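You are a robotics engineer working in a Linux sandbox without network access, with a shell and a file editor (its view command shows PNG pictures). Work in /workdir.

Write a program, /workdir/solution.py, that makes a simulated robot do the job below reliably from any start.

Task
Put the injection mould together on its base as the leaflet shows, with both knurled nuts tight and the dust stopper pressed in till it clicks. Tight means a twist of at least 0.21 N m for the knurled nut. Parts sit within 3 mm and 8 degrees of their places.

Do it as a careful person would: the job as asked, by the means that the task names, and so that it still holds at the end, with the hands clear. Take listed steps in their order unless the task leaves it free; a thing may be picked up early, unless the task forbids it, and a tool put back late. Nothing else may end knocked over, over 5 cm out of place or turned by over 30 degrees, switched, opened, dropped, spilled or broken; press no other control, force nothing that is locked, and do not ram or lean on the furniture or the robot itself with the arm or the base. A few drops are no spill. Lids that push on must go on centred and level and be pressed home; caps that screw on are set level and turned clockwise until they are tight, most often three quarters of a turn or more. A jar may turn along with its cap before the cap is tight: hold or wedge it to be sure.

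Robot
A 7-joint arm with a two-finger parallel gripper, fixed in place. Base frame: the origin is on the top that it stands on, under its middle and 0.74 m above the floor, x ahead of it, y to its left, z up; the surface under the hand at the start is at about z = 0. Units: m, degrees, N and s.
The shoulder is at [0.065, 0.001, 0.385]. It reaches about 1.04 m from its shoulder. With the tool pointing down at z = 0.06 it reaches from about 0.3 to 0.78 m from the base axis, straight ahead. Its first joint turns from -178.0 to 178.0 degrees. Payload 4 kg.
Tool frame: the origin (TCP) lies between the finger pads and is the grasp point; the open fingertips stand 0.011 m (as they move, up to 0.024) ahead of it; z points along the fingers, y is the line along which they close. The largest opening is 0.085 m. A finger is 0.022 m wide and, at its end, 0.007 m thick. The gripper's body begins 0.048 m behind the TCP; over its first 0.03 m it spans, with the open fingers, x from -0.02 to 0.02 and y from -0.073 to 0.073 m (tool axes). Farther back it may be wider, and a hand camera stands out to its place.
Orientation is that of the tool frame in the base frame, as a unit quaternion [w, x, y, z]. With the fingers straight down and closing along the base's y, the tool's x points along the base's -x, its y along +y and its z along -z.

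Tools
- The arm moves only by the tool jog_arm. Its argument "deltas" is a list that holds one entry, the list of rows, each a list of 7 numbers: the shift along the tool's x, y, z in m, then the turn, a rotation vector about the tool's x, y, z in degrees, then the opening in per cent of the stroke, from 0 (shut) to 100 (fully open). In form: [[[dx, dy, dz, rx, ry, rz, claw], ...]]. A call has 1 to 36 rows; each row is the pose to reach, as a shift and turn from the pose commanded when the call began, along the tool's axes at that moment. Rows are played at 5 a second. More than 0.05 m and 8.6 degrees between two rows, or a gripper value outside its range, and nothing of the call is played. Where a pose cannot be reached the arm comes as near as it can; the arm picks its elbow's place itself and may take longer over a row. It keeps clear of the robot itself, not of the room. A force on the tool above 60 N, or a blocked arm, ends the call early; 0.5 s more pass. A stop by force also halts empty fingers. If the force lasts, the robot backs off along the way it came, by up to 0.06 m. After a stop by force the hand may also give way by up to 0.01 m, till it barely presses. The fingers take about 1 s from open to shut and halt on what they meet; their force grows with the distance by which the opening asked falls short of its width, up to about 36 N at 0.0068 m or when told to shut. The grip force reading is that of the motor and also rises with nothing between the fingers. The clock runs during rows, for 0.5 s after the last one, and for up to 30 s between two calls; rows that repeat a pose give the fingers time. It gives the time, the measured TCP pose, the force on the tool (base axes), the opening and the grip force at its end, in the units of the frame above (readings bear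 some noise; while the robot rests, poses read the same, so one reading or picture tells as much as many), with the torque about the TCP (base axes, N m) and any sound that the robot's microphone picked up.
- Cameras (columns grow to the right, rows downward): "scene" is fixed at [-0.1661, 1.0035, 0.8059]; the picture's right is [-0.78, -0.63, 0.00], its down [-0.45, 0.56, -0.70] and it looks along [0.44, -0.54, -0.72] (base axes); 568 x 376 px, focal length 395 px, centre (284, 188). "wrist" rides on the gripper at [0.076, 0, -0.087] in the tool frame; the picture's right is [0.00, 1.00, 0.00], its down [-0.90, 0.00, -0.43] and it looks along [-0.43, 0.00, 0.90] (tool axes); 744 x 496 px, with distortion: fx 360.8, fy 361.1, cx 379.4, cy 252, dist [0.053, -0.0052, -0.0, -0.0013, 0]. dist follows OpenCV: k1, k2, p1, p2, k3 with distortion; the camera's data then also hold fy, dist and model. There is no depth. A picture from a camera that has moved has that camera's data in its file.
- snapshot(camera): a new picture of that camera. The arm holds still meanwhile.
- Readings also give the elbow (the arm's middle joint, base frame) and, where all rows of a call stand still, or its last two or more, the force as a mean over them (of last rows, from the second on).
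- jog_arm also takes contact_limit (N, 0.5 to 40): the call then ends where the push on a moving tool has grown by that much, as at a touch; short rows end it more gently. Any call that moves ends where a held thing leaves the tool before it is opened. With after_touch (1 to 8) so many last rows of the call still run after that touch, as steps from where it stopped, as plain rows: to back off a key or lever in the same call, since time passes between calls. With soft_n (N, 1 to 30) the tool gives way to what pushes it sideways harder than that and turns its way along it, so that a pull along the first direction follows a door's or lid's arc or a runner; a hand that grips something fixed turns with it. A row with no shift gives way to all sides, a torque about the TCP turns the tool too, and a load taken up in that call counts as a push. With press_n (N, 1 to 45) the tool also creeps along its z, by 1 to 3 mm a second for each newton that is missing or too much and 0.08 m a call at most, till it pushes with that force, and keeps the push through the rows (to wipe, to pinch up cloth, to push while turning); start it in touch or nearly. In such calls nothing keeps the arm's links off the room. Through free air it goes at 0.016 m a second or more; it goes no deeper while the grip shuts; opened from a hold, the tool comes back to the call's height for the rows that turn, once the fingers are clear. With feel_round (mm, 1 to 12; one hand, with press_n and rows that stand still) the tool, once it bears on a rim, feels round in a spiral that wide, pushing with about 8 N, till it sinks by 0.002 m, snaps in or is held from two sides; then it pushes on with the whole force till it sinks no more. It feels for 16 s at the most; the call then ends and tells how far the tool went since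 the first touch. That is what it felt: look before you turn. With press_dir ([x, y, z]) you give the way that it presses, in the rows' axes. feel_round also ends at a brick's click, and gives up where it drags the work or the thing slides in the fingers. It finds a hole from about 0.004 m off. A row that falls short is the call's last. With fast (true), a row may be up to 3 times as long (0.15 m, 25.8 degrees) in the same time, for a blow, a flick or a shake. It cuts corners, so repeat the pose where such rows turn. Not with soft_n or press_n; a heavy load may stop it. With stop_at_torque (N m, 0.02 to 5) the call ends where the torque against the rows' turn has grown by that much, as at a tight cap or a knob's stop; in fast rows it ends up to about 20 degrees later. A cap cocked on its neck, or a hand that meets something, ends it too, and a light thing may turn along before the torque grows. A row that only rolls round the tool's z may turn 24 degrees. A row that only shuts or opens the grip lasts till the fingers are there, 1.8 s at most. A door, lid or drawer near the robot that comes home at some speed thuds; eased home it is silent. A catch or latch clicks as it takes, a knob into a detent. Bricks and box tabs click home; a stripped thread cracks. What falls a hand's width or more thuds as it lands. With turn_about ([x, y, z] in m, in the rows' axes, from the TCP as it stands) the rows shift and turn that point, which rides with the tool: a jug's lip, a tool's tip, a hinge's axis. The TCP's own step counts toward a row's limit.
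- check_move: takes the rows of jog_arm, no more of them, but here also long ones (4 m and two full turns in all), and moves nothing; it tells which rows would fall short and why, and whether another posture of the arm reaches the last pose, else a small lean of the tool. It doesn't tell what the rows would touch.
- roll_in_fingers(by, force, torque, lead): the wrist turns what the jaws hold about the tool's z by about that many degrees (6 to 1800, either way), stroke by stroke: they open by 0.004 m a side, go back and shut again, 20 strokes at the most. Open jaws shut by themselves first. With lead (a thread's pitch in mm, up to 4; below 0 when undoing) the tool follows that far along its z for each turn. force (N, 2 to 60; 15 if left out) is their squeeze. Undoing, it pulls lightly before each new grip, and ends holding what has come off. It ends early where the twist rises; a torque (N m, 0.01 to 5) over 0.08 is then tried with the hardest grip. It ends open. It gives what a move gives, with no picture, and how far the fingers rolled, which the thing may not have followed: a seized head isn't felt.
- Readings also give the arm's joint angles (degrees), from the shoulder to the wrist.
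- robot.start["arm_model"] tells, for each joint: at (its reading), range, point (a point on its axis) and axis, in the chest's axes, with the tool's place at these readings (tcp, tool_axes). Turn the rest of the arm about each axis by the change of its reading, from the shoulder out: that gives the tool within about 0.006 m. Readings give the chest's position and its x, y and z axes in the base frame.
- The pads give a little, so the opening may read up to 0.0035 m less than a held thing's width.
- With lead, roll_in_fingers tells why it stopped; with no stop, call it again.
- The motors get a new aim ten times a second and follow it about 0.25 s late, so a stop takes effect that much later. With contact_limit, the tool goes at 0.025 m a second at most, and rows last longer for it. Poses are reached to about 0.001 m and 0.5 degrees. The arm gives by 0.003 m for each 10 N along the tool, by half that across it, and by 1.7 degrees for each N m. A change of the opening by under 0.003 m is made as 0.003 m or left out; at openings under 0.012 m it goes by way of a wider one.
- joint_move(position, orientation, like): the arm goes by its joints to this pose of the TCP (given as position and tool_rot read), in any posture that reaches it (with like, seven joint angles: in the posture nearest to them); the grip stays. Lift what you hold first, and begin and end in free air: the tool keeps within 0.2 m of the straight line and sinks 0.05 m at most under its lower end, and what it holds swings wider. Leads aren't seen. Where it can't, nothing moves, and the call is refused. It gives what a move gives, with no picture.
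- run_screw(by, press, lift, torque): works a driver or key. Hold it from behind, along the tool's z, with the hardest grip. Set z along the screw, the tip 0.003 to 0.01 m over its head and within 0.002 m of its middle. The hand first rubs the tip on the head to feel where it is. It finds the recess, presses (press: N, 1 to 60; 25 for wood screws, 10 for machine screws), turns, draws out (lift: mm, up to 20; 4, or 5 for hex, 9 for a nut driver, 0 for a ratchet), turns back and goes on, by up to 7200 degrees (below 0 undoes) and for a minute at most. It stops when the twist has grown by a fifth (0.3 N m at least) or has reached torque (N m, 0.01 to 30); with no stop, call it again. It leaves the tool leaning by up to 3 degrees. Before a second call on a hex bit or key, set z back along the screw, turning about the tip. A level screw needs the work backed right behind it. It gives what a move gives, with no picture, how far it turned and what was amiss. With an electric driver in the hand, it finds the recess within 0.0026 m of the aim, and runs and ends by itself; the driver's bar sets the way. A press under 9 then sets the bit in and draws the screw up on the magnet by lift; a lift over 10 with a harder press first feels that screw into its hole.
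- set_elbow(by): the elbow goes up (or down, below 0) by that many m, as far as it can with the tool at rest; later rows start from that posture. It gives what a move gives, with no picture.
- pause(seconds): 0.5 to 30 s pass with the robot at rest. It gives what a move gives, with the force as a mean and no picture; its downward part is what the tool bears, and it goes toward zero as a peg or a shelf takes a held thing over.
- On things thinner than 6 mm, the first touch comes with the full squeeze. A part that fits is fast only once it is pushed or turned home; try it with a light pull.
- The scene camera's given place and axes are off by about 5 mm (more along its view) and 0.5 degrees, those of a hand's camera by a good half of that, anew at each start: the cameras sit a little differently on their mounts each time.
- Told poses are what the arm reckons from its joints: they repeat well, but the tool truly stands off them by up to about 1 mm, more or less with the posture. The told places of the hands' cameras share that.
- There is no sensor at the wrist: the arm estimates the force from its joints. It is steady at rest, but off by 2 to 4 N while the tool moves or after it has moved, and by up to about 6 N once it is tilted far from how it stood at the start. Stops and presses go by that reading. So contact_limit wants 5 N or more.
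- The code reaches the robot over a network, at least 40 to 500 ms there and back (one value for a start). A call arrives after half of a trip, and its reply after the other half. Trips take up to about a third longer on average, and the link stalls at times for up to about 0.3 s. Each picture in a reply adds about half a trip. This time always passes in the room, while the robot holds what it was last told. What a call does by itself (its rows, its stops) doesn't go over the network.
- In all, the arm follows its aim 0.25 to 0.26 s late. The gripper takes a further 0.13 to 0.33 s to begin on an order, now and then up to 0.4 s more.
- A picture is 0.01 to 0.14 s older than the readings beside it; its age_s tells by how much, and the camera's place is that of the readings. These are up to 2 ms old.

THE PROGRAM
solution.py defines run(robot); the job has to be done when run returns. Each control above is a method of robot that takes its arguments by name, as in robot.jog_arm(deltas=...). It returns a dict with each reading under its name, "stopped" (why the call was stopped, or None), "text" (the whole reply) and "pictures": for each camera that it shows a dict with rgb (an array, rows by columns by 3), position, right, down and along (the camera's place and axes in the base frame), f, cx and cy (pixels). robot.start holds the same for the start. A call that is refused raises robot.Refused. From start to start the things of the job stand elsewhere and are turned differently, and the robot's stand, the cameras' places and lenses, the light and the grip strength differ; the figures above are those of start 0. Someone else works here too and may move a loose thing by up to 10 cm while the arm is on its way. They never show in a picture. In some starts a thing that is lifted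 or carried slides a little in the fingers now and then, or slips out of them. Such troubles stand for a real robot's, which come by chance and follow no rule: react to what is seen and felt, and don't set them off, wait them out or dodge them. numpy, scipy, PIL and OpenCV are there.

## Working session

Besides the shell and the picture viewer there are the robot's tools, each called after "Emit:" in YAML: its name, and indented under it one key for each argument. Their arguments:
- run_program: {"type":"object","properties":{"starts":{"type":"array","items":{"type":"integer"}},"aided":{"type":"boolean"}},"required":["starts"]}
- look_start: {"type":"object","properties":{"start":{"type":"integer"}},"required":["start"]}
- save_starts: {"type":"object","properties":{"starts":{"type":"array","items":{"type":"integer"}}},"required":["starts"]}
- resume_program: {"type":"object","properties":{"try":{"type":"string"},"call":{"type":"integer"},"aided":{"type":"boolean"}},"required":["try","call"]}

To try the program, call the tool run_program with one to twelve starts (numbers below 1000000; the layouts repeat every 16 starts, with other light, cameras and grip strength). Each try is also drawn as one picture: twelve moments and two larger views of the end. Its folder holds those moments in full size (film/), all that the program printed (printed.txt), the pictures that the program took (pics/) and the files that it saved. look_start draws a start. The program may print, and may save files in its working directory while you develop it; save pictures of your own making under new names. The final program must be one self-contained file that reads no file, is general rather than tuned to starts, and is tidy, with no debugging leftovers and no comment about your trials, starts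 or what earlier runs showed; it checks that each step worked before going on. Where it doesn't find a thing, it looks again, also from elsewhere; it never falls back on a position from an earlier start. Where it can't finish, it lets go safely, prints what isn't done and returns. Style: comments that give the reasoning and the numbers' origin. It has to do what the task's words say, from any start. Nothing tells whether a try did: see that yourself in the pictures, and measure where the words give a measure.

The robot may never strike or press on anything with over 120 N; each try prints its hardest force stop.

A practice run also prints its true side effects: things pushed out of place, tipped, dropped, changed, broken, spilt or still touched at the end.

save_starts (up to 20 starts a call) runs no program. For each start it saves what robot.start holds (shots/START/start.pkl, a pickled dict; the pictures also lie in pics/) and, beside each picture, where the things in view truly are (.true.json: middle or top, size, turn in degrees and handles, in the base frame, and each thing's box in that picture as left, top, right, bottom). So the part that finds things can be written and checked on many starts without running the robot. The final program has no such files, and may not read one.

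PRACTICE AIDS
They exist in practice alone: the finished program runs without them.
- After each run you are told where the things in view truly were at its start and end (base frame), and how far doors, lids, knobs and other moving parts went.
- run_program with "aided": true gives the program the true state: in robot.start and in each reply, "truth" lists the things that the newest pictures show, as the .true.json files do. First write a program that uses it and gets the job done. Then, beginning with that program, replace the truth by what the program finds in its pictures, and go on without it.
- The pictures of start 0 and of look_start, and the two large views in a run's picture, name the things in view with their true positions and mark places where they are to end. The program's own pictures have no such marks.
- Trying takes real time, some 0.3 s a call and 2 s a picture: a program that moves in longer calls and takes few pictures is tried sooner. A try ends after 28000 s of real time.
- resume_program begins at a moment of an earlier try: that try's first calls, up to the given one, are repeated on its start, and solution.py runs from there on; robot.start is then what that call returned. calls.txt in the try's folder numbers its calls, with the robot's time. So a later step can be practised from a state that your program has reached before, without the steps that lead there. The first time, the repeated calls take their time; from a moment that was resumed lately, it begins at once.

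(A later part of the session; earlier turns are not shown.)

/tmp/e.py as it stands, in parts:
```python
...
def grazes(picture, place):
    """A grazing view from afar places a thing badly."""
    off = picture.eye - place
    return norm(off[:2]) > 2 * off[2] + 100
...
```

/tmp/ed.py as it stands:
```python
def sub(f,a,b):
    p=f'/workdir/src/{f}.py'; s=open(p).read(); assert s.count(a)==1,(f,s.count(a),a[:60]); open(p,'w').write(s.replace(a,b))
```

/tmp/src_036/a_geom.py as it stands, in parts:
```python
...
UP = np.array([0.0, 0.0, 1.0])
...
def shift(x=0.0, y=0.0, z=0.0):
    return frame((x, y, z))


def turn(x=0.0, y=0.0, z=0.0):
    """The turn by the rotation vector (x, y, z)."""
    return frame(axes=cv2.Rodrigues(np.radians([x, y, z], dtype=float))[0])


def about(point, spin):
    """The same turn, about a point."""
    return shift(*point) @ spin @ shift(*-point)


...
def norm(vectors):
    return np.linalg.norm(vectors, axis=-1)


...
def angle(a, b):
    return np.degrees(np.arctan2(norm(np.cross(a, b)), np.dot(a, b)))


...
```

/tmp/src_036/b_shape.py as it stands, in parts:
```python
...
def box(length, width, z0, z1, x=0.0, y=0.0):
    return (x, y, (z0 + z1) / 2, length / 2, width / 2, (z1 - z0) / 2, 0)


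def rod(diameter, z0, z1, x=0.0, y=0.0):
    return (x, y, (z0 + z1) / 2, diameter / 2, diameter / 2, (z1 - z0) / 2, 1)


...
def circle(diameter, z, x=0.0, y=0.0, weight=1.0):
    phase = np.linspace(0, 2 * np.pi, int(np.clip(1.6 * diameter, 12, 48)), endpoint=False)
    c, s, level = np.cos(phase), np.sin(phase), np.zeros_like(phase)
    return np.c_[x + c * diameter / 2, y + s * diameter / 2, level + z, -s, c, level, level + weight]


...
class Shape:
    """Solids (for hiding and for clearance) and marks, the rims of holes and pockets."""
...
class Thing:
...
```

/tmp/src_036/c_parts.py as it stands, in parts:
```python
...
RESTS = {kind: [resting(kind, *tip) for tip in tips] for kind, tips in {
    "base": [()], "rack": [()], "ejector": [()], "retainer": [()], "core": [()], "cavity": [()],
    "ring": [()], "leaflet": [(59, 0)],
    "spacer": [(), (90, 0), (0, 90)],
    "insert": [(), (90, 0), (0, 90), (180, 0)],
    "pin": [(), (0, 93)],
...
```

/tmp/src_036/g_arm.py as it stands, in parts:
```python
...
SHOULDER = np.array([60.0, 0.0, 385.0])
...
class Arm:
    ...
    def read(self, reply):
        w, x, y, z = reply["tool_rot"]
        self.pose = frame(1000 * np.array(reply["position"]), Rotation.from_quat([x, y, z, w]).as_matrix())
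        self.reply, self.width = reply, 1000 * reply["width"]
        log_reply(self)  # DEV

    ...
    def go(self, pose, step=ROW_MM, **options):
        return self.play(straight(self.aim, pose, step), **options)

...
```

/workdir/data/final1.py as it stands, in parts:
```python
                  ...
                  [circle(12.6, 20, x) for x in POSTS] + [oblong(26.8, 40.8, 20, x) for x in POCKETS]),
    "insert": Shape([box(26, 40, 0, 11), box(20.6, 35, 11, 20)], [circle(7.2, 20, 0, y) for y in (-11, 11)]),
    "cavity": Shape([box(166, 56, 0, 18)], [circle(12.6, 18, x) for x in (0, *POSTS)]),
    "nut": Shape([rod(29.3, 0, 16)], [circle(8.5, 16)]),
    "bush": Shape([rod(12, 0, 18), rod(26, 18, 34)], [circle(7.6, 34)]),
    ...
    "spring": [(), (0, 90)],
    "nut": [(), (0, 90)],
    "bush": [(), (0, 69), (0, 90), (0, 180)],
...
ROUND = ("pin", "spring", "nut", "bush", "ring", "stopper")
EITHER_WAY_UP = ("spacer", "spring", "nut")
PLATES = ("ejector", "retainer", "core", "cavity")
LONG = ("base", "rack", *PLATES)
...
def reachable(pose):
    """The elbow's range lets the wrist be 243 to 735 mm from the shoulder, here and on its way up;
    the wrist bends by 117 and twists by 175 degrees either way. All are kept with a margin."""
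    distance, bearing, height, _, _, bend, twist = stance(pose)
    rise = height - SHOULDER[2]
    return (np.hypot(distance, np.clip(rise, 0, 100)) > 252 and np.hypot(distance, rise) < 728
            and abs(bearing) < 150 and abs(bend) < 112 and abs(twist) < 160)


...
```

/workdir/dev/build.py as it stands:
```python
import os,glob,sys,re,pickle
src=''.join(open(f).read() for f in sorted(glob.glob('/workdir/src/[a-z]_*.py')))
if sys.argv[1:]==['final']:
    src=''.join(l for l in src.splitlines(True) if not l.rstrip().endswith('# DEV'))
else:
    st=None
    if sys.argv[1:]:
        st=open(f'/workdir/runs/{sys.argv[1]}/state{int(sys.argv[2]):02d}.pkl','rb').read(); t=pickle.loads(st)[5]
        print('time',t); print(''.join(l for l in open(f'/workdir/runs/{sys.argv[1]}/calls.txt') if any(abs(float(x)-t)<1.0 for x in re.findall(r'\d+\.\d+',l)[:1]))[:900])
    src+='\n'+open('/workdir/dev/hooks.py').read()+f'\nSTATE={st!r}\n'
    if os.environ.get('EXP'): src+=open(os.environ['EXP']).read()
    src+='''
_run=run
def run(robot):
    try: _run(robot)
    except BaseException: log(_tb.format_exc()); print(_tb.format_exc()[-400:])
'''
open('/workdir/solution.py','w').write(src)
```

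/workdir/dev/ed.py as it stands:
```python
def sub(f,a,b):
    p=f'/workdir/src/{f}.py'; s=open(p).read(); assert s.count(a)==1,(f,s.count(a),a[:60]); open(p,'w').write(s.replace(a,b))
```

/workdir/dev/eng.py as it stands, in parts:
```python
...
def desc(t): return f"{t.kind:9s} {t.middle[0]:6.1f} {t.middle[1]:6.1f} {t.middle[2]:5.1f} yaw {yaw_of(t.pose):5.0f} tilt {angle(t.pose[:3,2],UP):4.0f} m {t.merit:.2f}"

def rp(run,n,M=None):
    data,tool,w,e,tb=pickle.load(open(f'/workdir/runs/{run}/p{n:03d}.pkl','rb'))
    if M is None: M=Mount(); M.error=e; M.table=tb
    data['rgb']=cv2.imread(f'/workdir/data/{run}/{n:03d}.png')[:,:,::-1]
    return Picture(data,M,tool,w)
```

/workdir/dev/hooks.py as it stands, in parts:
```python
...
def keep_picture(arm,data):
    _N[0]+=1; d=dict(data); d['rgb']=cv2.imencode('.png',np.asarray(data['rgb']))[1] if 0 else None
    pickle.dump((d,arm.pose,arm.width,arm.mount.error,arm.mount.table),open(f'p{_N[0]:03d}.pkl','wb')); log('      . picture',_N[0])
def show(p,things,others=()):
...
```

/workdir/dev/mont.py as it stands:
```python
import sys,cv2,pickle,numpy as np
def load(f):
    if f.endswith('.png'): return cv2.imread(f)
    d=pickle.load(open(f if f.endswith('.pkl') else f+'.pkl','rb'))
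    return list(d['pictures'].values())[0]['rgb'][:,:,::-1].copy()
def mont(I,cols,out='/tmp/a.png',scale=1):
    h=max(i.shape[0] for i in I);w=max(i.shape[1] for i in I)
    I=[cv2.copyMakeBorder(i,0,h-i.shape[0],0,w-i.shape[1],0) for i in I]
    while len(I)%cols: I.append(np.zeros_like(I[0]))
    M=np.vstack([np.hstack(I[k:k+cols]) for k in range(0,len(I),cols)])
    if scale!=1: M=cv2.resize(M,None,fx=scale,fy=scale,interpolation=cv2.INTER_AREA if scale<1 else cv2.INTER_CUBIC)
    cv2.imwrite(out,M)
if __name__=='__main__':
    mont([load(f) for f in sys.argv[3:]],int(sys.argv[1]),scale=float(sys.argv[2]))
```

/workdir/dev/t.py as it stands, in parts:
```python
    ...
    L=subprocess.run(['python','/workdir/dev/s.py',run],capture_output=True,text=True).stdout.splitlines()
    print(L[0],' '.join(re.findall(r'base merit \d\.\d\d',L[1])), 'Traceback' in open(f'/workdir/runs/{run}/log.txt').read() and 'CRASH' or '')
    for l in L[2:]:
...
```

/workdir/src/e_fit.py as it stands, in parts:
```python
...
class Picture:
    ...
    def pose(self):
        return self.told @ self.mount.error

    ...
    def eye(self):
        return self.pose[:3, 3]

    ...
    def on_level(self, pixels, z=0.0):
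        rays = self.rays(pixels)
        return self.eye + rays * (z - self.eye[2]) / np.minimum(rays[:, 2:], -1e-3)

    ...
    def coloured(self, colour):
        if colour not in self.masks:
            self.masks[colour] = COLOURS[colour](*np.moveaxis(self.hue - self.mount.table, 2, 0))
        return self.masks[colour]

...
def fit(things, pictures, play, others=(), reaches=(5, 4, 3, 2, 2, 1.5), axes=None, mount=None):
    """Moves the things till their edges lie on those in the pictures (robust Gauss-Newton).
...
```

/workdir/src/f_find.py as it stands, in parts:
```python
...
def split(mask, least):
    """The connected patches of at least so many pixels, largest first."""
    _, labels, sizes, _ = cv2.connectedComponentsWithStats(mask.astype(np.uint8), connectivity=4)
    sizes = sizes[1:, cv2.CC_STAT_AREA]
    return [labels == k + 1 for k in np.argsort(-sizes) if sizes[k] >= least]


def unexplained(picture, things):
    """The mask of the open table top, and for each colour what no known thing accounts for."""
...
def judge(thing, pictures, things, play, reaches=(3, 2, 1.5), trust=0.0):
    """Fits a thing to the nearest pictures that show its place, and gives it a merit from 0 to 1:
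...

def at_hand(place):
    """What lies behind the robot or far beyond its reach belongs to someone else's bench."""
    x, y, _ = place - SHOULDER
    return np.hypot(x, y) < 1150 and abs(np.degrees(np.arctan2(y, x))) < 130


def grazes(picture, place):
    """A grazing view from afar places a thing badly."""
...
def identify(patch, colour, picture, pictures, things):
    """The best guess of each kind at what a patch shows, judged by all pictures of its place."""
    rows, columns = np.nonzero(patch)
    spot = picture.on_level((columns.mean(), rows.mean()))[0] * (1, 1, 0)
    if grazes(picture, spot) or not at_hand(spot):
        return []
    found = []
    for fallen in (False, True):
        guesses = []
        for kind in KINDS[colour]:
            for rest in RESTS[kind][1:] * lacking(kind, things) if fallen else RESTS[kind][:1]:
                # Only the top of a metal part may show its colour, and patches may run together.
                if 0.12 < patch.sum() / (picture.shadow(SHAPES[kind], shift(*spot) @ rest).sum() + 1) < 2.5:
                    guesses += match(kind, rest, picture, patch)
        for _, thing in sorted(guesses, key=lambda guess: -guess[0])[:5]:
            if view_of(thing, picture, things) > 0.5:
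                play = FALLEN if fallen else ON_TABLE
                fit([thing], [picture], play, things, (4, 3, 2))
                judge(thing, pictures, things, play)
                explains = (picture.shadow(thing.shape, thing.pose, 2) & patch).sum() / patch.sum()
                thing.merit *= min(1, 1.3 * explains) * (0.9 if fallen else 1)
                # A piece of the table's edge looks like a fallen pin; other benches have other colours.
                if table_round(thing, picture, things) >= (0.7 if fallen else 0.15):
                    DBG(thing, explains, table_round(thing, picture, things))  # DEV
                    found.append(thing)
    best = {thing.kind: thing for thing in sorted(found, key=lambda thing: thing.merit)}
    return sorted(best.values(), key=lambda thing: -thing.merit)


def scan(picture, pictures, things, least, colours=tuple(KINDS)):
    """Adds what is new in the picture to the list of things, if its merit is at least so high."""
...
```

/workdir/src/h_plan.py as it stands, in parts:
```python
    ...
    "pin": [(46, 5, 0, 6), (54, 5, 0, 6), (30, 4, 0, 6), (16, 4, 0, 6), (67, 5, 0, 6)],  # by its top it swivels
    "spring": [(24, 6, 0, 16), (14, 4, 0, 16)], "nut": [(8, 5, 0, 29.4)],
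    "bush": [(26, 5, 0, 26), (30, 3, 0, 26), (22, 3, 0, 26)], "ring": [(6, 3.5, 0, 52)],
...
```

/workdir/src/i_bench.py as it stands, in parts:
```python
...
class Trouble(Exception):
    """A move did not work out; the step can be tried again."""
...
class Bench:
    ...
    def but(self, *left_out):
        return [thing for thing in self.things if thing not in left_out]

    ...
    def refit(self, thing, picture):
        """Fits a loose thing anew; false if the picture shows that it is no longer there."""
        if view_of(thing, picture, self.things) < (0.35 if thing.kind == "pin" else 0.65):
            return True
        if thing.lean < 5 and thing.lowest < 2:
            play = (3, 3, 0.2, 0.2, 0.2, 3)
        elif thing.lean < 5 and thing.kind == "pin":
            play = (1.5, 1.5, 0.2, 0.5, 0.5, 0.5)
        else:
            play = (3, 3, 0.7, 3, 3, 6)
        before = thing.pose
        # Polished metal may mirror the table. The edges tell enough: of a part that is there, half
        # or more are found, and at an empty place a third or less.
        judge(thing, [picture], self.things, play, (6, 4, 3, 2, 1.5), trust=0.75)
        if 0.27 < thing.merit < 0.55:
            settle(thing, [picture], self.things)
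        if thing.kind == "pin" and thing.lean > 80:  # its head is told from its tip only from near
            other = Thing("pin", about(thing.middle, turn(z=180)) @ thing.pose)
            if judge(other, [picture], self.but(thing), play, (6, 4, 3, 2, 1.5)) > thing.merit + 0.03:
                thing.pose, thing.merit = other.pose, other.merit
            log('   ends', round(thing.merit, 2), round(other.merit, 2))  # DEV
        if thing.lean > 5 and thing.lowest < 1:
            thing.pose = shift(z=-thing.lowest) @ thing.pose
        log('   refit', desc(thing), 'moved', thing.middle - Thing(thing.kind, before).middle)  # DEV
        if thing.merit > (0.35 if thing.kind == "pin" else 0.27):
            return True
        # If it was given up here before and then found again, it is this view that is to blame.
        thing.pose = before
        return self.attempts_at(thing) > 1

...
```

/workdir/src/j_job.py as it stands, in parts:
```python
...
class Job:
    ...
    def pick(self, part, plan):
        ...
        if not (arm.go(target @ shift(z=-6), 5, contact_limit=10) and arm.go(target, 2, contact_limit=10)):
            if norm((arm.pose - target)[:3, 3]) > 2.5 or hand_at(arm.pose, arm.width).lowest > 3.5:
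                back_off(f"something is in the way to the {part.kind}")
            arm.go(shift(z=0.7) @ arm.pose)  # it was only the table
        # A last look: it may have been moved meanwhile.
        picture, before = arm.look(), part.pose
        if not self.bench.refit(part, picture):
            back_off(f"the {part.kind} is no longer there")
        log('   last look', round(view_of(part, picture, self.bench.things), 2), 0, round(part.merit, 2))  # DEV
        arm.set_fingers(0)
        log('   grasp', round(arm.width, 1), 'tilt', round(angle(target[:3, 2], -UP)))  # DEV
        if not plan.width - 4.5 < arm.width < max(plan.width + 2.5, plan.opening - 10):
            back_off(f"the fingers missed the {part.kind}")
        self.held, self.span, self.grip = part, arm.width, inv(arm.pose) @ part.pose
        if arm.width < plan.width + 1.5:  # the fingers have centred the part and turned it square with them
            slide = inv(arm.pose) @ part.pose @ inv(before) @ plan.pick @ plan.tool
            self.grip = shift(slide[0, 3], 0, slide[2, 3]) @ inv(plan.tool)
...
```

View /tmp/a1.png

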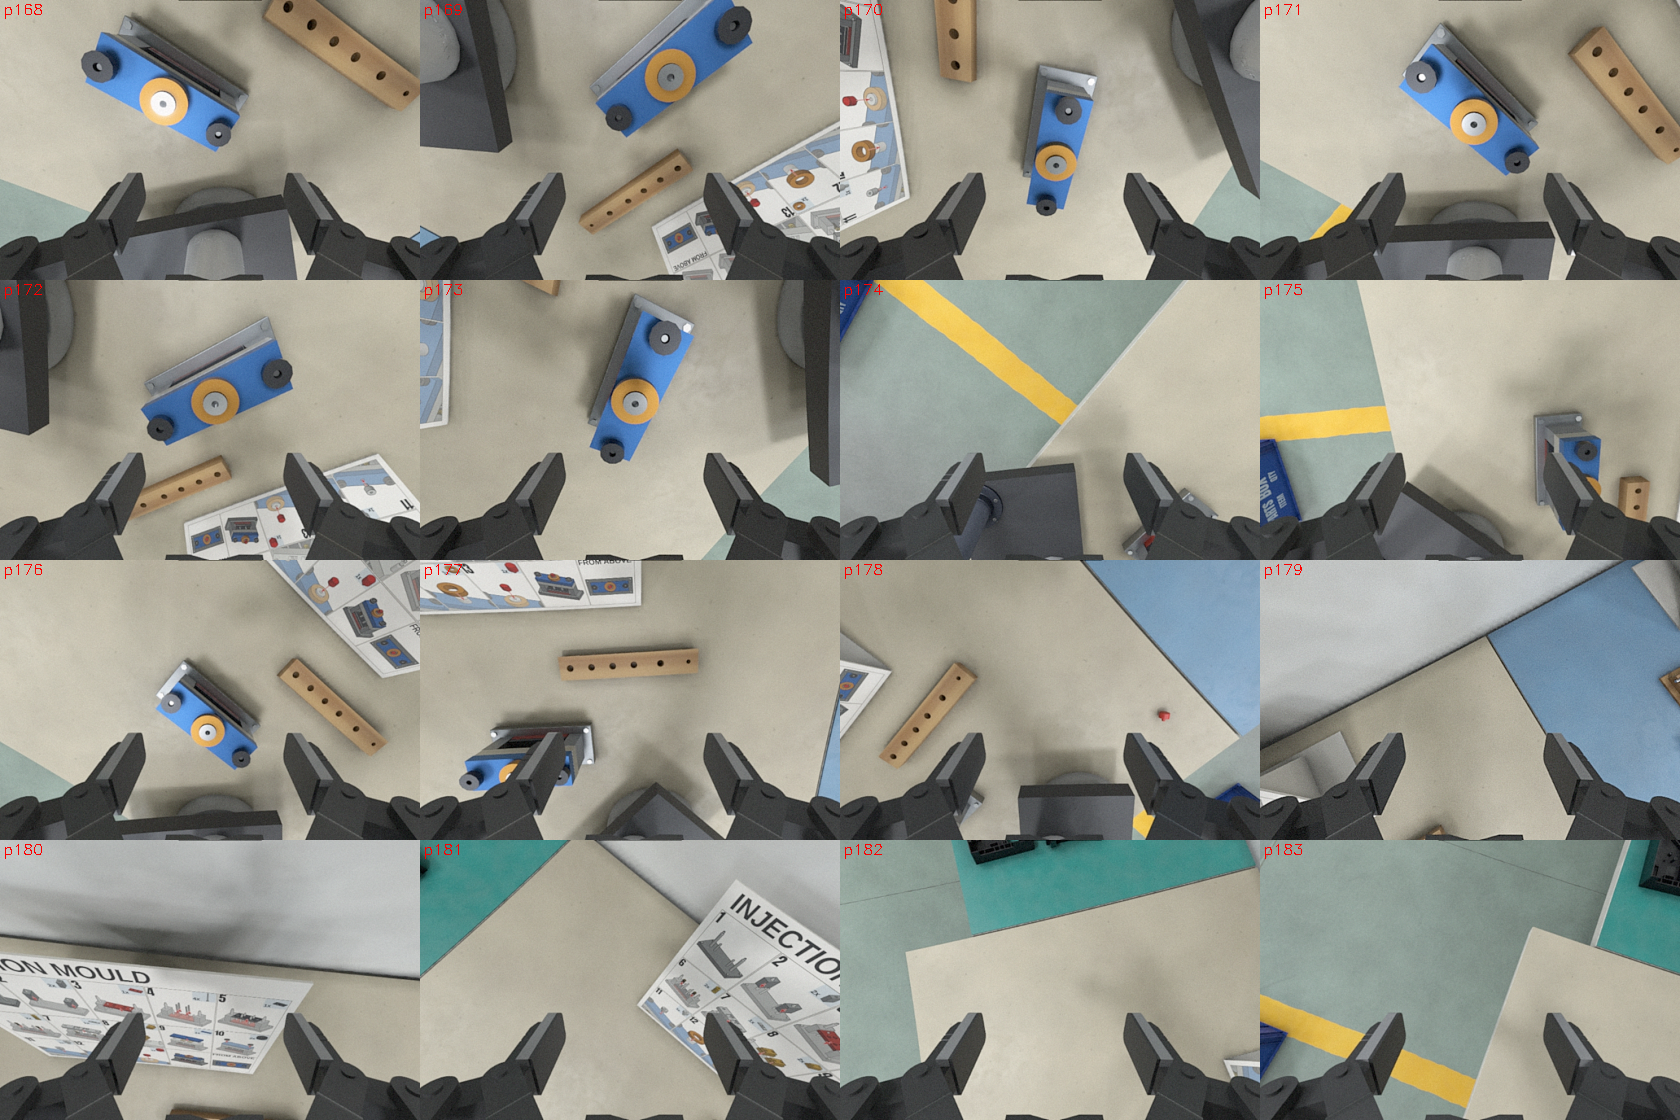

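View /tmp/a.png

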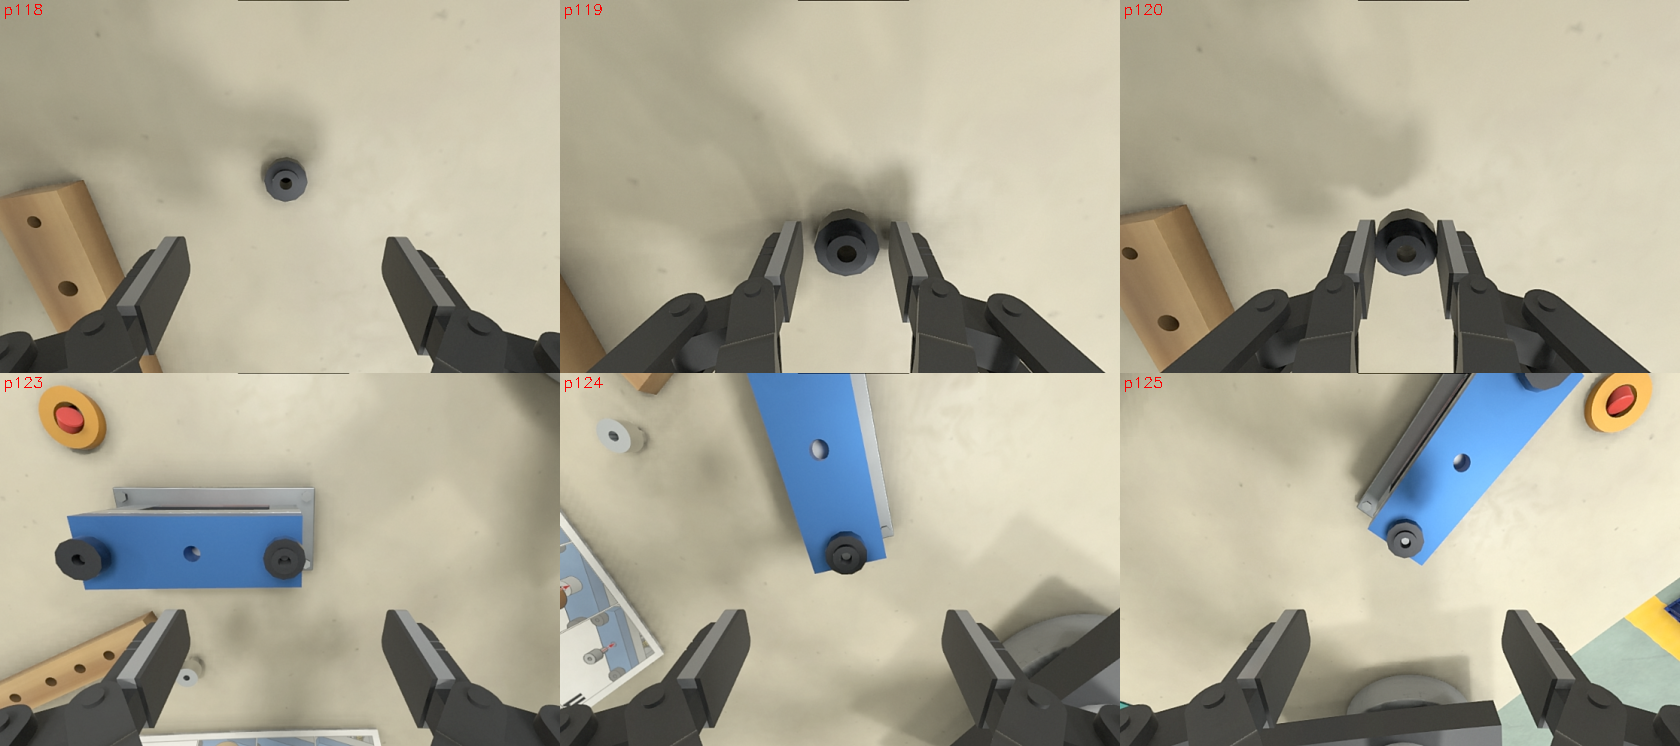

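```bash
cd /workdir && cat src/b_shape.py | sed -n 1,143p; cat > /tmp/n.py <<'E'
exec(open('/workdir/dev/eng.py').read())
def log(*a): pass
run='039_start2008'
P=[rp(run,n) for n in (115,116,117,118,119)]
for d in (14,15,16,17,18):
    r=[]
    for h in (4,5,6,7,8):
        t=Thing('nut',shift(746.5,-307.8,16)@turn(y=180),Shape([rod(d,0,h),rod(29.3,h,16)],[circle(8.5,16)]))
        m=fit([t],P[3:],(2,2,.2,.2,.2,1),[],(4,3,2,1.5))[0]; r.append(m)
    print(d,np.array(r))
p=rp('039_start1020',178); s=p.on_level((323*744/420,155*744/420),9)[0]; print(s,at_hand(s),grazes(p,s),p.eye)
def DBG(t,*a): print('      ',desc(t),np.round(a,2))
T_=[Thing('stand',np.eye(4))]
scan(p,[p],T_,0.3,('red',)); print([desc(t) for t in T_])
table,masks=unexplained(p,T_[:1]); print(masks['red'].sum(),p.coloured('red').sum())
a=cv2.resize(cv2.imread(f'data/{run}/119.png')[250:390,310:450],None,fx=4,fy=4,interpolation=cv2.INTER_CUBIC)
b=cv2.resize(cv2.imread('data/039_start1020/178.png')[240:310,540:610],None,fx=8,fy=8,interpolation=cv2.INTER_CUBIC)
cv2.imwrite('/tmp/a.png',np.hstack([(255*(a/255)**.6).astype(np.uint8),b]))
E
python /tmp/n.py; ls pics data | head -60; for f in runs/0[23]*/log.txt; do grep -h 'plan nut' $f | awk -v f=$f '$9>5 || $11<0.62 {print f,$0}' | cut -c1-110; done
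```

```text
# ---------------------------------------------------------------------------------------------
# Shapes: boxes and cylinders that stand along their own z, with the edges that a camera sees.
# ---------------------------------------------------------------------------------------------
def box(length, width, z0, z1, x=0.0, y=0.0):
    return (x, y, (z0 + z1) / 2, length / 2, width / 2, (z1 - z0) / 2, 0)


def rod(diameter, z0, z1, x=0.0, y=0.0):
    return (x, y, (z0 + z1) / 2, diameter / 2, diameter / 2, (z1 - z0) / 2, 1)


def line(a, b, step, weight=1.0):
    """Edge samples, one a row: place (3), direction (3), weight."""
    a, b = np.array(a, float), np.array(b, float)
    count = max(2, round(norm(b - a) / step))
    share = (np.arange(count)[:, None] + 0.5) / count
    return np.c_[a + share * (b - a), np.tile((b - a) / norm(b - a), (count, 1)), [weight] * count]


def circle(diameter, z, x=0.0, y=0.0, weight=1.0):
    phase = np.linspace(0, 2 * np.pi, int(np.clip(1.6 * diameter, 12, 48)), endpoint=False)
    c, s, level = np.cos(phase), np.sin(phase), np.zeros_like(phase)
    return np.c_[x + c * diameter / 2, y + s * diameter / 2, level + z, -s, c, level, level + weight]


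def oblong(length, width, z, x=0.0, y=0.0, weight=1.0):
    corners = [(x + i * length / 2, y + j * width / 2, z) for i, j in ((1, 1), (-1, 1), (-1, -1), (1, -1))]
    step = np.clip((length + width) / 40, 2, 5)
    return np.vstack([line(corners[k - 1], corners[k], step, weight) for k in range(4)])


class Shape:
    """Solids (for hiding and for clearance) and marks, the rims of holes and pockets."""
    FAINT = 0.3  # weight of side and foot edges: the metal sides mirror the table

    def __init__(self, solids, marks=()):
        self.solids, self.marks = np.array(solids, float), marks
        self.cages = []
        for x, y, z, a, b, h, is_rod in solids:
            edges = [circle(2 * a, level, x, y, weight) if is_rod else oblong(2 * a, 2 * b, level, x, y, weight)
                     for level, weight in ((z + h, 1.0), (z - h, self.FAINT))]
            if not is_rod:
                edges += [line((x + i, y + j, z - h), (x + i, y + j, z + h), 5, self.FAINT)
                          for i in (a, -a) for j in (b, -b)]
            self.cages.append(np.vstack(edges))
        self.edges = np.vstack([*self.cages, *marks])
        # Clearance is told from points on the shapes, so long cylinders get hoops between their ends.
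        hoops = [circle(2 * a, level, x, y)[::1 if a > 28 else 3] for x, y, z, a, _, h, is_rod in solids if is_rod
                 for level in np.arange(z - h, z + h - 2, 20 if a > 28 else 8)[1:]]
        self.points = np.vstack([*self.cages, *hoops])[:, :3]
        self.low = (self.solids[:, :3] - self.solids[:, 3:6]).min(0)
        self.high = (self.solids[:, :3] + self.solids[:, 3:6]).max(0)
        self.middle = (self.low + self.high) / 2
        self.radius = norm(self.high - self.middle)

    def outline(self, eye):
        """The edge samples that can be seen from eye, with the flanks of the cylinders."""
        edges = [self.edges]
        for x, y, z, r, _, h, _ in self.solids[self.solids[:, 6] > 0]:
            distance = np.hypot(eye[0] - x, eye[1] - y)
            if distance > 1.5 * r:
                for side in (1, -1):
                    phase = np.arctan2(eye[1] - y, eye[0] - x) + side * np.arccos(r / distance)
                    u, v = x + r * np.cos(phase), y + r * np.sin(phase)
                    edges.append(line((u, v, z - h), (u, v, z + h), np.clip(h / 5, 1.5, 3), 0.6))
        edges = np.vstack(edges)
        return edges[~self.hides(edges[:, :3], eye, -0.15)]

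    def hides(self, points, eye, grow=0.0):
        """Which of the points lie behind or in a solid, seen from eye."""
        start = points[:, None] - self.solids[:, :3]
        way = (eye - points)[:, None] + 1e-9
        half = self.solids[:, 3:6] + grow
        one, two = (-half - start) / way, (half - start) / way
        enter, leave = np.minimum(one, two).max(2), np.maximum(one, two).min(2)
        square = (way[..., :2] ** 2).sum(2)
        nearest = -(start[..., :2] * way[..., :2]).sum(2) / square
        chord = nearest ** 2 - ((start[..., :2] ** 2).sum(2) - half[:, 0] ** 2) / square
        root, is_rod = np.sqrt(np.maximum(chord, 0)), self.solids[:, 6] > 0
        enter = np.where(is_rod, np.maximum(enter, nearest - root), enter)
        leave = np.where(is_rod, np.minimum(leave, nearest - root + 2 * root), leave)
        return (np.maximum(enter, 0) < np.minimum(leave, 1)).any(1)

    def distance(self, points):
        """How far each point is from the nearest solid; below zero inside."""
        off = np.abs(points[:, None] - self.solids[:, :3])
        out = off - self.solids[:, 3:6]
        is_rod = self.solids[:, 6] > 0
        out[:, is_rod, 0] = norm(off[:, is_rod, :2]) - self.solids[is_rod, 3]
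        out[:, is_rod, 1] = -1e3
        return (norm(np.maximum(out, 0)) + np.minimum(out.max(2), 0)).min(1)


class Thing:
    def __init__(self, kind, pose, shape=None):
        self.kind, self.pose, self.shape = kind, pose, shape or SHAPES[kind]
        self.merit = 0.0

    @property
    def middle(self):
        return apply(self.pose, self.shape.middle)

    @property
    def lean(self):
        return angle(self.pose[:3, 2], UP)

    @property
    def lowest(self):
        return apply(self.pose, self.shape.points)[:, 2].min()

    def hides(self, points, eye, grow):
        into = inv(self.pose)
        return self.shape.hides(apply(into, points), apply(into, eye), grow)

    def distance(self, *points):
        return self.shape.distance(apply(inv(self.pose), points)).min()


def gap(one, others, most=20.0):
    """The least distance from a thing to the others, up to most; below zero where they overlap."""
    for other in others:
        if norm(one.middle - other.middle) < one.shape.radius + other.shape.radius + most:
            for body, probe in ((one, other), (other, one)):
                points = apply(inv(body.pose) @ probe.pose, probe.shape.points)
                rim = max(most, 0)
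                points = points[((points > body.shape.low - rim) & (points < body.shape.high + rim)).all(1)]
                if len(points):
                    most = min(most, body.shape.distance(points).min())
                if most < -5:
                    return most
    return most


def joined(things):
    """Things that are square with the first of them, as one."""
    solids, marks = [], []
    for thing in things:
        place = (inv(things[0].pose) @ thing.pose)[:3, 3]
        solids += [solid + np.r_[place, np.zeros(4)] for solid in thing.shape.solids]
        marks += [mark + np.r_[place, np.zeros(4)] for mark in thing.shape.marks]
    return Thing(things[0].kind, things[0].pose, Shape(solids, marks))
14 [0.49 0.5  0.46 0.42 0.42]
15 [0.5  0.5  0.47 0.45 0.43]
16 [0.54 0.55 0.51 0.47 0.45]
17 [0.55 0.55 0.54 0.49 0.49]
18 [0.61 0.63 0.59 0.55 0.51]
[-171.63 -247.33    9.  ] False False [  48.07 -392.7   412.99]
['stand        0.5   43.0 450.0 yaw     0 tilt    0 m 0.00']
238 242
data:
015_start3
015_start7
017_start0
017_start1
017_start2
017_start4
017_start5
017_start6
018_start0
018_start2
018_start4
019_start0
019_start2
019_start4
019_start8
021_start0
021_start2
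021_start8
022_start2
022_start8
023_start18
023_start19
023_start21
023_start23
023_start25
023_start26
025_start28
025_start29
025_start31
026_start48
026_start49
026_start51
026_start52
026_start54
026_start56
027_start50
027_start53
027_start55
027_start57
027_start58
027_start59
027_start60
027_start61
027_start62
027_start63
027_start65
027_start70
030_start60
031_start18
031_start19
031_start25
031_start27
031_start31
031_start48
032_start18
032_start19
032_start27
032_start4
032_start6
runs/022_start8/log.txt  plan nut       556.0 -181.6   7.9 yaw    0 tilt   0 m 0.57 (array([528.04, -20.11, 33
runs/027_start63/log.txt  plan nut       435.2  -35.5   7.9 yaw    0 tilt   0 m 0.57 (array([376.77,  -5.38, 3
runs/031_start48/log.txt  plan nut       227.0  140.7   7.9 yaw   -0 tilt   0 m 0.60 (array([261.13,  40.98, 3
runs/031_start48/log.txt  plan nut       228.6  142.6   7.9 yaw   -0 tilt   0 m 0.41 (array([263.48,  41.06, 3
runs/031_start48/log.txt  plan nut       426.3  133.0   8.0 yaw   45 tilt   0 m 0.57 (array([389.39,  20.04, 3
runs/031_start48/log.txt  plan nut       428.6  135.5   7.9 yaw   -0 tilt   0 m 0.53 (array([392.61,  20.19, 3
runs/031_start48/log.txt  plan nut       430.3  135.5   7.9 yaw   -0 tilt   0 m 0.51 (array([394.21,  20.11, 3
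runs/032_start27/log.txt  plan nut       689.1   -6.6   7.9 yaw    0 tilt   0 m 0.51 (array([629.08,  -0.6 , 3
runs/032_start27/log.txt  plan nut       690.4   -6.7   7.9 yaw    0 tilt   0 m 0.37 (array([630.33,  -0.61, 3
runs/039_start2008/log.txt  plan nut       746.0 -307.5   7.9 yaw   -0 tilt   0 m 0.61 (array([709.15, -23.79,
runs/039_start2008/log.txt  plan nut       747.1 -308.0   7.9 yaw   -0 tilt   0 m 0.47 (array([710.27, -23.79,
```

View /tmp/a.png

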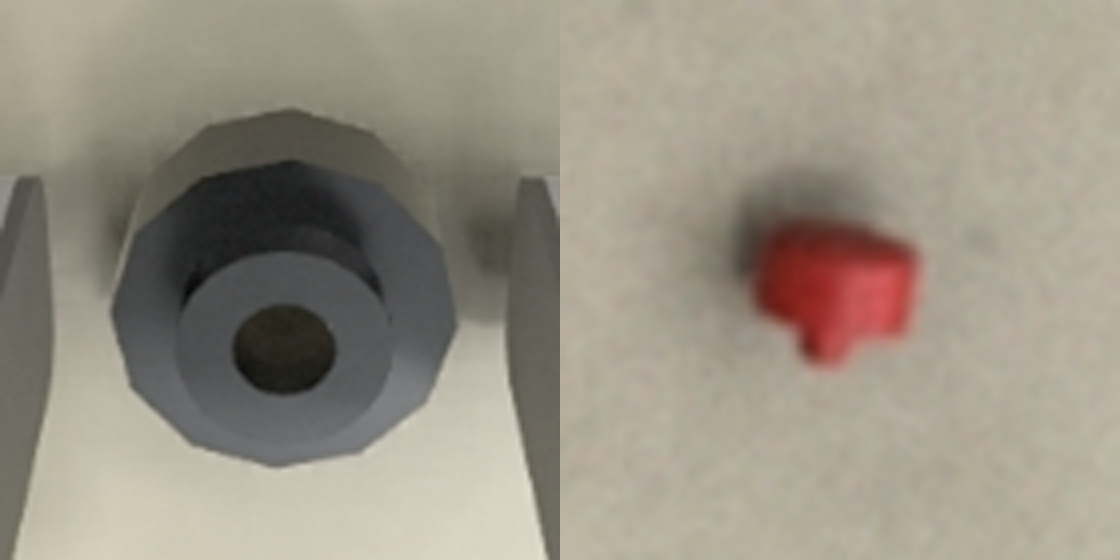

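```bash
cd /workdir && cat > /tmp/e.py <<'E'
exec(open('dev/ed.py').read())
sub('c_parts','''    "nut": Shape([rod(29.3, 0, 16)], [circle(8.5, 16)]),''','''    "nut": Shape([rod(18, 0, 5), rod(29.3, 5, 16)], [circle(8.5, 0), circle(8.5, 16)]),''')
sub('c_parts','''    "nut": [(), (0, 90)],''','''    "nut": [(), (0, 90), (0, 180)],''')
sub('c_parts','''("spacer", "spring", "nut")''','''("spacer", "spring")''')
sub('h_plan','''"nut": [(8, 5, 0, 29.4)],''','''"nut": [(8, 5, 0, 29.4), (10, 3, 0, 29.4)],''')
sub('b_shape','''        edges = [self.edges]
        for x, y, z, r''','''        edges = [self.edges if eye[2] > 0 else self.underside]
        for x, y, z, r''')
sub('b_shape','''        # Clearance is told from''','''        self.underside = self.edges.copy()  # of a part that is upside down, the foot edges are the clear ones
        feet = np.concatenate([cage[:, 2] == cage[:, 2].min() for cage in self.cages])
        self.underside[:len(feet), 6] = np.where(feet, 1.0, self.FAINT)
        # Clearance is told from''')
sub('f_find','''def at_hand(place):
    """What lies behind the robot or far beyond its reach belongs to someone else's bench."""
    x, y, _ = place - SHOULDER
    return np.hypot(x, y) < 1150 and abs(np.degrees(np.arctan2(y, x))) < 130


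''','')
sub('f_find','''    if grazes(picture, spot) or not at_hand(spot):''','''    if grazes(picture, spot):''')
sub('g_arm','''    the wrist bends by 117 and twists by 175 degrees either way. All are kept with a margin."""''','''    the wrist bends by 117 and twists by 175 degrees either way. All are kept with a margin. To the
    left, the stand's pole is in the arm's way."""''')
sub('g_arm','''abs(bearing) < 150''','''-168 < bearing < 115''')
E
python /tmp/e.py; grep -n at_hand src/*.py; cat > dev/r3.py <<'E'
exec(open('/workdir/dev/eng.py').read())
import re
def log(*a): pass
for run in sys.argv[1:]:
    n=0; out=[]
    for l in open(f'runs/{run}/log.txt'):
        if '. picture' in l: n=int(l.split()[-1])
        if 'refit nut' in l:
            w=l.split(); x,y=float(w[2]),float(w[3]); m=float(w[10])
            if m<0.25: continue
            p=rp(run,n); r=[]
            for rest in (0,2):
                t=Thing('nut',shift(x,y)@RESTS['nut'][rest]); r.append(judge(t,[p],[],(3,3,.2,.2,.2,3),(6,4,3,2,1.5)))
            out.append(f"{norm(p.eye-t.middle):.0f}:{m:.2f}/{r[0]:.2f}/{r[1]:.2f}{'*'*int(r[1]>r[0])}")
    print(run,' '.join(out).replace('0.','.'))
E
python dev/r3.py 039_start2008 031_start48 032_start27 039_start80 039_start1020 039_start2009 027_start63 027_start65
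```

```text
039_start2008 271:.80/.84/.36 283:.76/.82/.48 302:.81/.86/.28 288:.75/.81/.25 333:.82/.87/.51 295:.82/.84/.33 241:.81/.86/.38 191:.78/.81/.31 130:.67/.70/.27 191:.76/.81/.34 129:.68/.71/.22 191:.47/.51/.68* 130:.31/.34/.75*
031_start48 443:.80/.00/.00 350:.83/.86/.53 327:.82/.86/.52 353:.74/.77/.44 458:.75/.00/.00 353:.71/.77/.44 353:.74/.77/.44 301:.77/.83/.45 303:.79/.85/.44 283:.82/.86/.44 337:.79/.85/.32 208:.71/.78/.37 216:.73/.79/.33 194:.76/.80/.33 132:.71/.77/.27 192:.68/.74/.28 129:.65/.69/.39 193:.41/.45/.74* 130:.32/.33/.27 194:.26/.25/.24 193:.51/.53/.72* 133:.33/.34/.67*
032_start27 280:.75/.80/.49 383:.60/.70/.54 383:.63/.70/.54 329:.64/.73/.54 329:.67/.73/.54 317:.69/.74/.42 370:.76/.79/.38 345:.76/.00/.00 409:.66/.71/.54 371:.74/.77/.35 204:.68/.73/.33 208:.66/.70/.35 266:.74/.81/.42 242:.67/.71/.33 417:.69/.75/.56 434:.74/.00/.00 417:.68/.75/.56 199:.67/.73/.39 136:.63/.65/.35 198:.66/.73/.40 137:.67/.70/.38 198:.37/.44/.72* 137:.39/.43/.69*
039_start80 349:.84/.88/.55 327:.85/.89/.52 303:.83/.88/.46 284:.83/.88/.43 338:.77/.84/.28 207:.76/.81/.35 217:.73/.79/.33 327:.77/.00/.00 327:.73/.00/.00 195:.78/.82/.33 132:.72/.77/.26 192:.69/.75/.33 130:.69/.74/.37 195:.78/.83/.33 133:.73/.78/.28
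039_start1020 248:.67/.72/.49 360:.77/.82/.56 229:.72/.72/.43 229:.77/.77/.48 312:.75/.81/.49 242:.69/.72/.40 289:.77/.82/.49 378:.69/.00/.00 404:.77/.00/.00 378:.72/.00/.00 404:.72/.00/.00 292:.77/.83/.34 340:.73/.00/.00 356:.72/.77/.51 340:.63/.00/.00 356:.70/.77/.50 293:.74/.79/.33 366:.72/.00/.00 353:.73/.00/.00 366:.73/.00/.00 272:.80/.81/.35 427:.71/.00/.00 326:.77/.76/.57 326:.76/.76/.57 326:.70/.76/.57 272:.79/.83/.31 197:.70/.71/.32 135:.62/.64/.28 351:.76/.00/.00 351:.68/.00/.00 196:.74/.78/.37 134:.65/.70/.36
039_start2009 299:.77/.84/.48 305:.80/.85/.50 347:.80/.78/.44 347:.73/.78/.44 255:.80/.84/.37 334:.85/.88/.53 281:.79/.84/.37 201:.73/.80/.36 219:.80/.85/.28 316:.73/.85/.48 316:.76/.85/.48 316:.78/.85/.48 241:.81/.85/.29 237:.77/.83/.26 194:.79/.83/.32 133:.67/.72/.25 193:.75/.78/.31 133:.70/.73/.26
027_start63 308:.67/.72/.36 333:.66/.72/.40 365:.65/.71/.37 401:.57/.64/.35 341:.77/.00/.00 341:.76/.00/.00 186:.71/.74/.33 125:.65/.68/.36 186:.71/.74/.31 125:.61/.65/.36 187:.72/.77/.37 125:.68/.71/.41
027_start65 233:.72/.75/.36 245:.77/.81/.42 318:.72/.78/.34 260:.78/.84/.44 317:.83/.86/.41 506:.79/.84/.59 197:.79/.80/.42 136:.71/.74/.38 198:.80/.81/.45 136:.70/.73/.37
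```

```bash
cd /workdir && cat > /tmp/e.py <<'E'
exec(open('dev/ed.py').read())
sub('c_parts','''    "insert": Shape([box(26, 40, 0, 11), box(20.6, 35, 11, 20)], [circle(7.2, 20, 0, y) for y in (-11, 11)]),''',
'''    "insert": Shape([box(26, 40, 0, 11), box(20.6, 35, 11, 20)],
                    [circle(7.2, z, 0, y) for y in (-11, 11) for z in (0, 20)]),''')
sub('c_parts','''PLATES = (''','''STEPPED = ("pin", "insert", "nut", "bush", "stopper")  # wider at one end
PLATES = (''')
sub('i_bench','''        if thing.kind == "pin" and thing.lean > 80:  # its head is told from its tip only from near
            other = Thing("pin", about(thing.middle, turn(z=180)) @ thing.pose)
            if judge(other, [picture], self.but(thing), play, (6, 4, 3, 2, 1.5)) > thing.merit + 0.03:
                thing.pose, thing.merit = other.pose, other.merit
            log('   ends', round(thing.merit, 2), round(other.merit, 2))  # DEV
''','''        lying = abs(thing.lean - 90) < 25
        if thing.kind in STEPPED and (lying or thing.kind != "pin"):  # its ends are told apart only from near
            other = Thing(thing.kind, about(thing.middle, turn(*180 * (
                UP if lying and thing.lowest < 2 else thing.pose[:3, 1]))) @ thing.pose)
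            judge(other, [picture], self.but(thing), play, (6, 4, 3, 2, 1.5), trust=0.75)
            if other.merit > thing.merit - 0.1: log('   ends', desc(thing), round(other.merit, 2))  # DEV
            if other.merit > max(thing.merit + 0.03, 0.4):
                thing.pose, thing.merit = other.pose, other.merit
''')
sub('j_job','''        log('   last look',''','''        if angle(part.pose[:3, 2], before[:3, 2]) > 45:
            arm.go(hover)
            raise Trouble(f"the {part.kind} lies the other way round")
        log('   last look',''')
E
python /tmp/e.py; grep -n 'def about' -A4 src/a_geom.py; python dev/build.py 039_start2008 15; grep -n 'picture 11[3-5]$' -B3 runs/039_start2008/log.txt | cut -c1-120; awk '$0 ~ / 104[0-9]\./' runs/039_start2008/calls.txt | cut -c1-100
```

```text
42:def about(point, spin):
43-    """The same turn, about a point."""
44-    return shift(*point) @ spin @ shift(*-point)
45-
46-
time 1015.0
437 1015.0 s jog_arm
438 1015.0 s snapshot

1069-      . t 1027.4 p [ 711.1 -292.    96.4] F [1.3, 0.6, 4.2] T [-0.23, 0.1, 0.01] w 41.3 g 0.1 q [-22  76  10  28 -1
1070-      . t 1030.7 p [ 711.1 -291.6   32.7] F [-2.3, 1.6, 1.9] T [-0.27, -0.45, 0.16] w 41.3 g 0.0 q [-22  82  10  28
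1071-      . t 1032.1 p [ 711.3 -291.8   26.6] F [-1.2, 1.5, 2.3] T [-0.03, -0.29, 0.04] w 41.3 g 0.1 q [-22  82  10  27
1072:      . picture 113
--
1078-      . miss [-0.04  0.56  0.36] [-0.25 -0.04  0.02] change [-0.03  0.24  0.11 -0.09 -0.02  0.  ]
1079-      . t 1037.0 p [ 710.8 -292.4   77.1] F [-1.7, 0.1, 1.5] T [-0.04, -0.38, 0.08] w 29.0 g 36.7 q [-22  78  10  2
1080-      . miss [-0.    0.54 -0.05] [ 0.19 -0.    0.27] change [-0.    0.15 -0.01  0.04  0.    0.05]
1081:      . picture 114
--
1090-      . t 1044.7 p [ 692.7 -278.7  227.7] F [-1.2, 1.7, 0.8] T [-0.52, -0.39, 0.15] w 85.1 g 0.1 q [-22  67  10  25
1091-      . t 1045.7 p [ 692.4 -278.2  250.7] F [-1.7, 0.2, 1.1] T [0.02, -0.4, 0.06] w 85.1 g 0.1 q [-22  63   9  29  
1092-      . miss [ 0.1  -0.31 -0.86] [0.02 0.11 0.13] change [ 0.04 -0.15 -0.41 -0.    0.05  0.06]
1093:      . picture 115
452 1040.3 s jog_arm
453 1042.3 s jog_arm
454 1044.7 s jog_arm
455 1045.7 s jog_arm
456 1045.7 s snapshot
457 1049.6 s jog_arm
458 1049.7 s snapshot
```

Emit:
resume_program:
  try: "039_start2008"
  call: 454

```text
start 2008: the program ran to its end; ended at 1822 s after 231 calls; force stops 0; side effects: none; picture: runs/040_start2008/film.png
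truly, at the start (base frame, m): ejector plate middle [0.413, 0.161, 0.006], turned 11.0 degrees; retainer plate middle [0.521, 0.001, 0.005], turned 46.0 degrees; core plate middle [0.216, -0.158, 0.01], turned -57.0 degrees; cavity plate middle [0.266, 0.123, 0.009], turned -25.0 degrees; ejector pin middle [0.597, -0.08, 0.048], turned -20.0 degrees; ejector pin middle [0.634, -0.094, 0.048], turned -20.0 degrees; ejector pin middle [0.672, -0.107, 0.048], turned -20.0 degrees; ejector pin middle [0.71, -0.121, 0.048], turned -20.0 degrees; spacer block middle [0.157, 0.305, 0.026], turned 146.0 degrees; return spring middle [0.587, 0.104, 0.015], turned 63.0 degrees; core insert middle [0.445, 0.061, 0.01], turned 160.0 degrees; spacer block middle [0.383, 0.373, 0.026], turned 58.0 degrees; return spring middle [0.62, -0.216, 0.015], turned -155.0 degrees; core insert middle [0.452, -0.371, 0.01], turned -12.0 degrees; sprue bush middle [0.589, -0.011, 0.017], turned 172.0 degrees; locating ring middle [0.45, -0.269, 0.006], turned 22.0 degrees
truly, at the end (base frame, m): ejector plate middle [0.433, -0.1, 0.026], turned -45.0 degrees; retainer plate middle [0.432, -0.1, 0.037], turned -45.0 degrees; core plate middle [0.432, -0.1, 0.082], turned -45.0 degrees; cavity plate middle [0.432, -0.099, 0.101], turned -45.0 degrees; spacer block middle [0.383, -0.05, 0.046], turned -45.0 degrees; spacer block middle [0.482, -0.149, 0.046], turned -45.0 degrees; sprue bush middle [0.432, -0.1, 0.109], turned 113.0 degrees; locating ring middle [0.432, -0.1, 0.116], turned 3.0 degrees; knurled nut middle [0.383, -0.05, 0.118], turned -17.0 degrees; knurled nut middle [0.482, -0.149, 0.118], turned -127.0 degrees; dust stopper middle [0.432, -0.1, 0.129], turned 41.0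 degrees; pin block middle [0.7, -0.117, 0.012], turned -20.0 degrees; leaflet middle [0.712, 0.166, 0.133], turned -44.0 degrees
Trying again: the bush slipped from the fingers.
Trying again: the bush is no longer there.
The mould is together, both nuts are tight and the stopper has clicked in.
```

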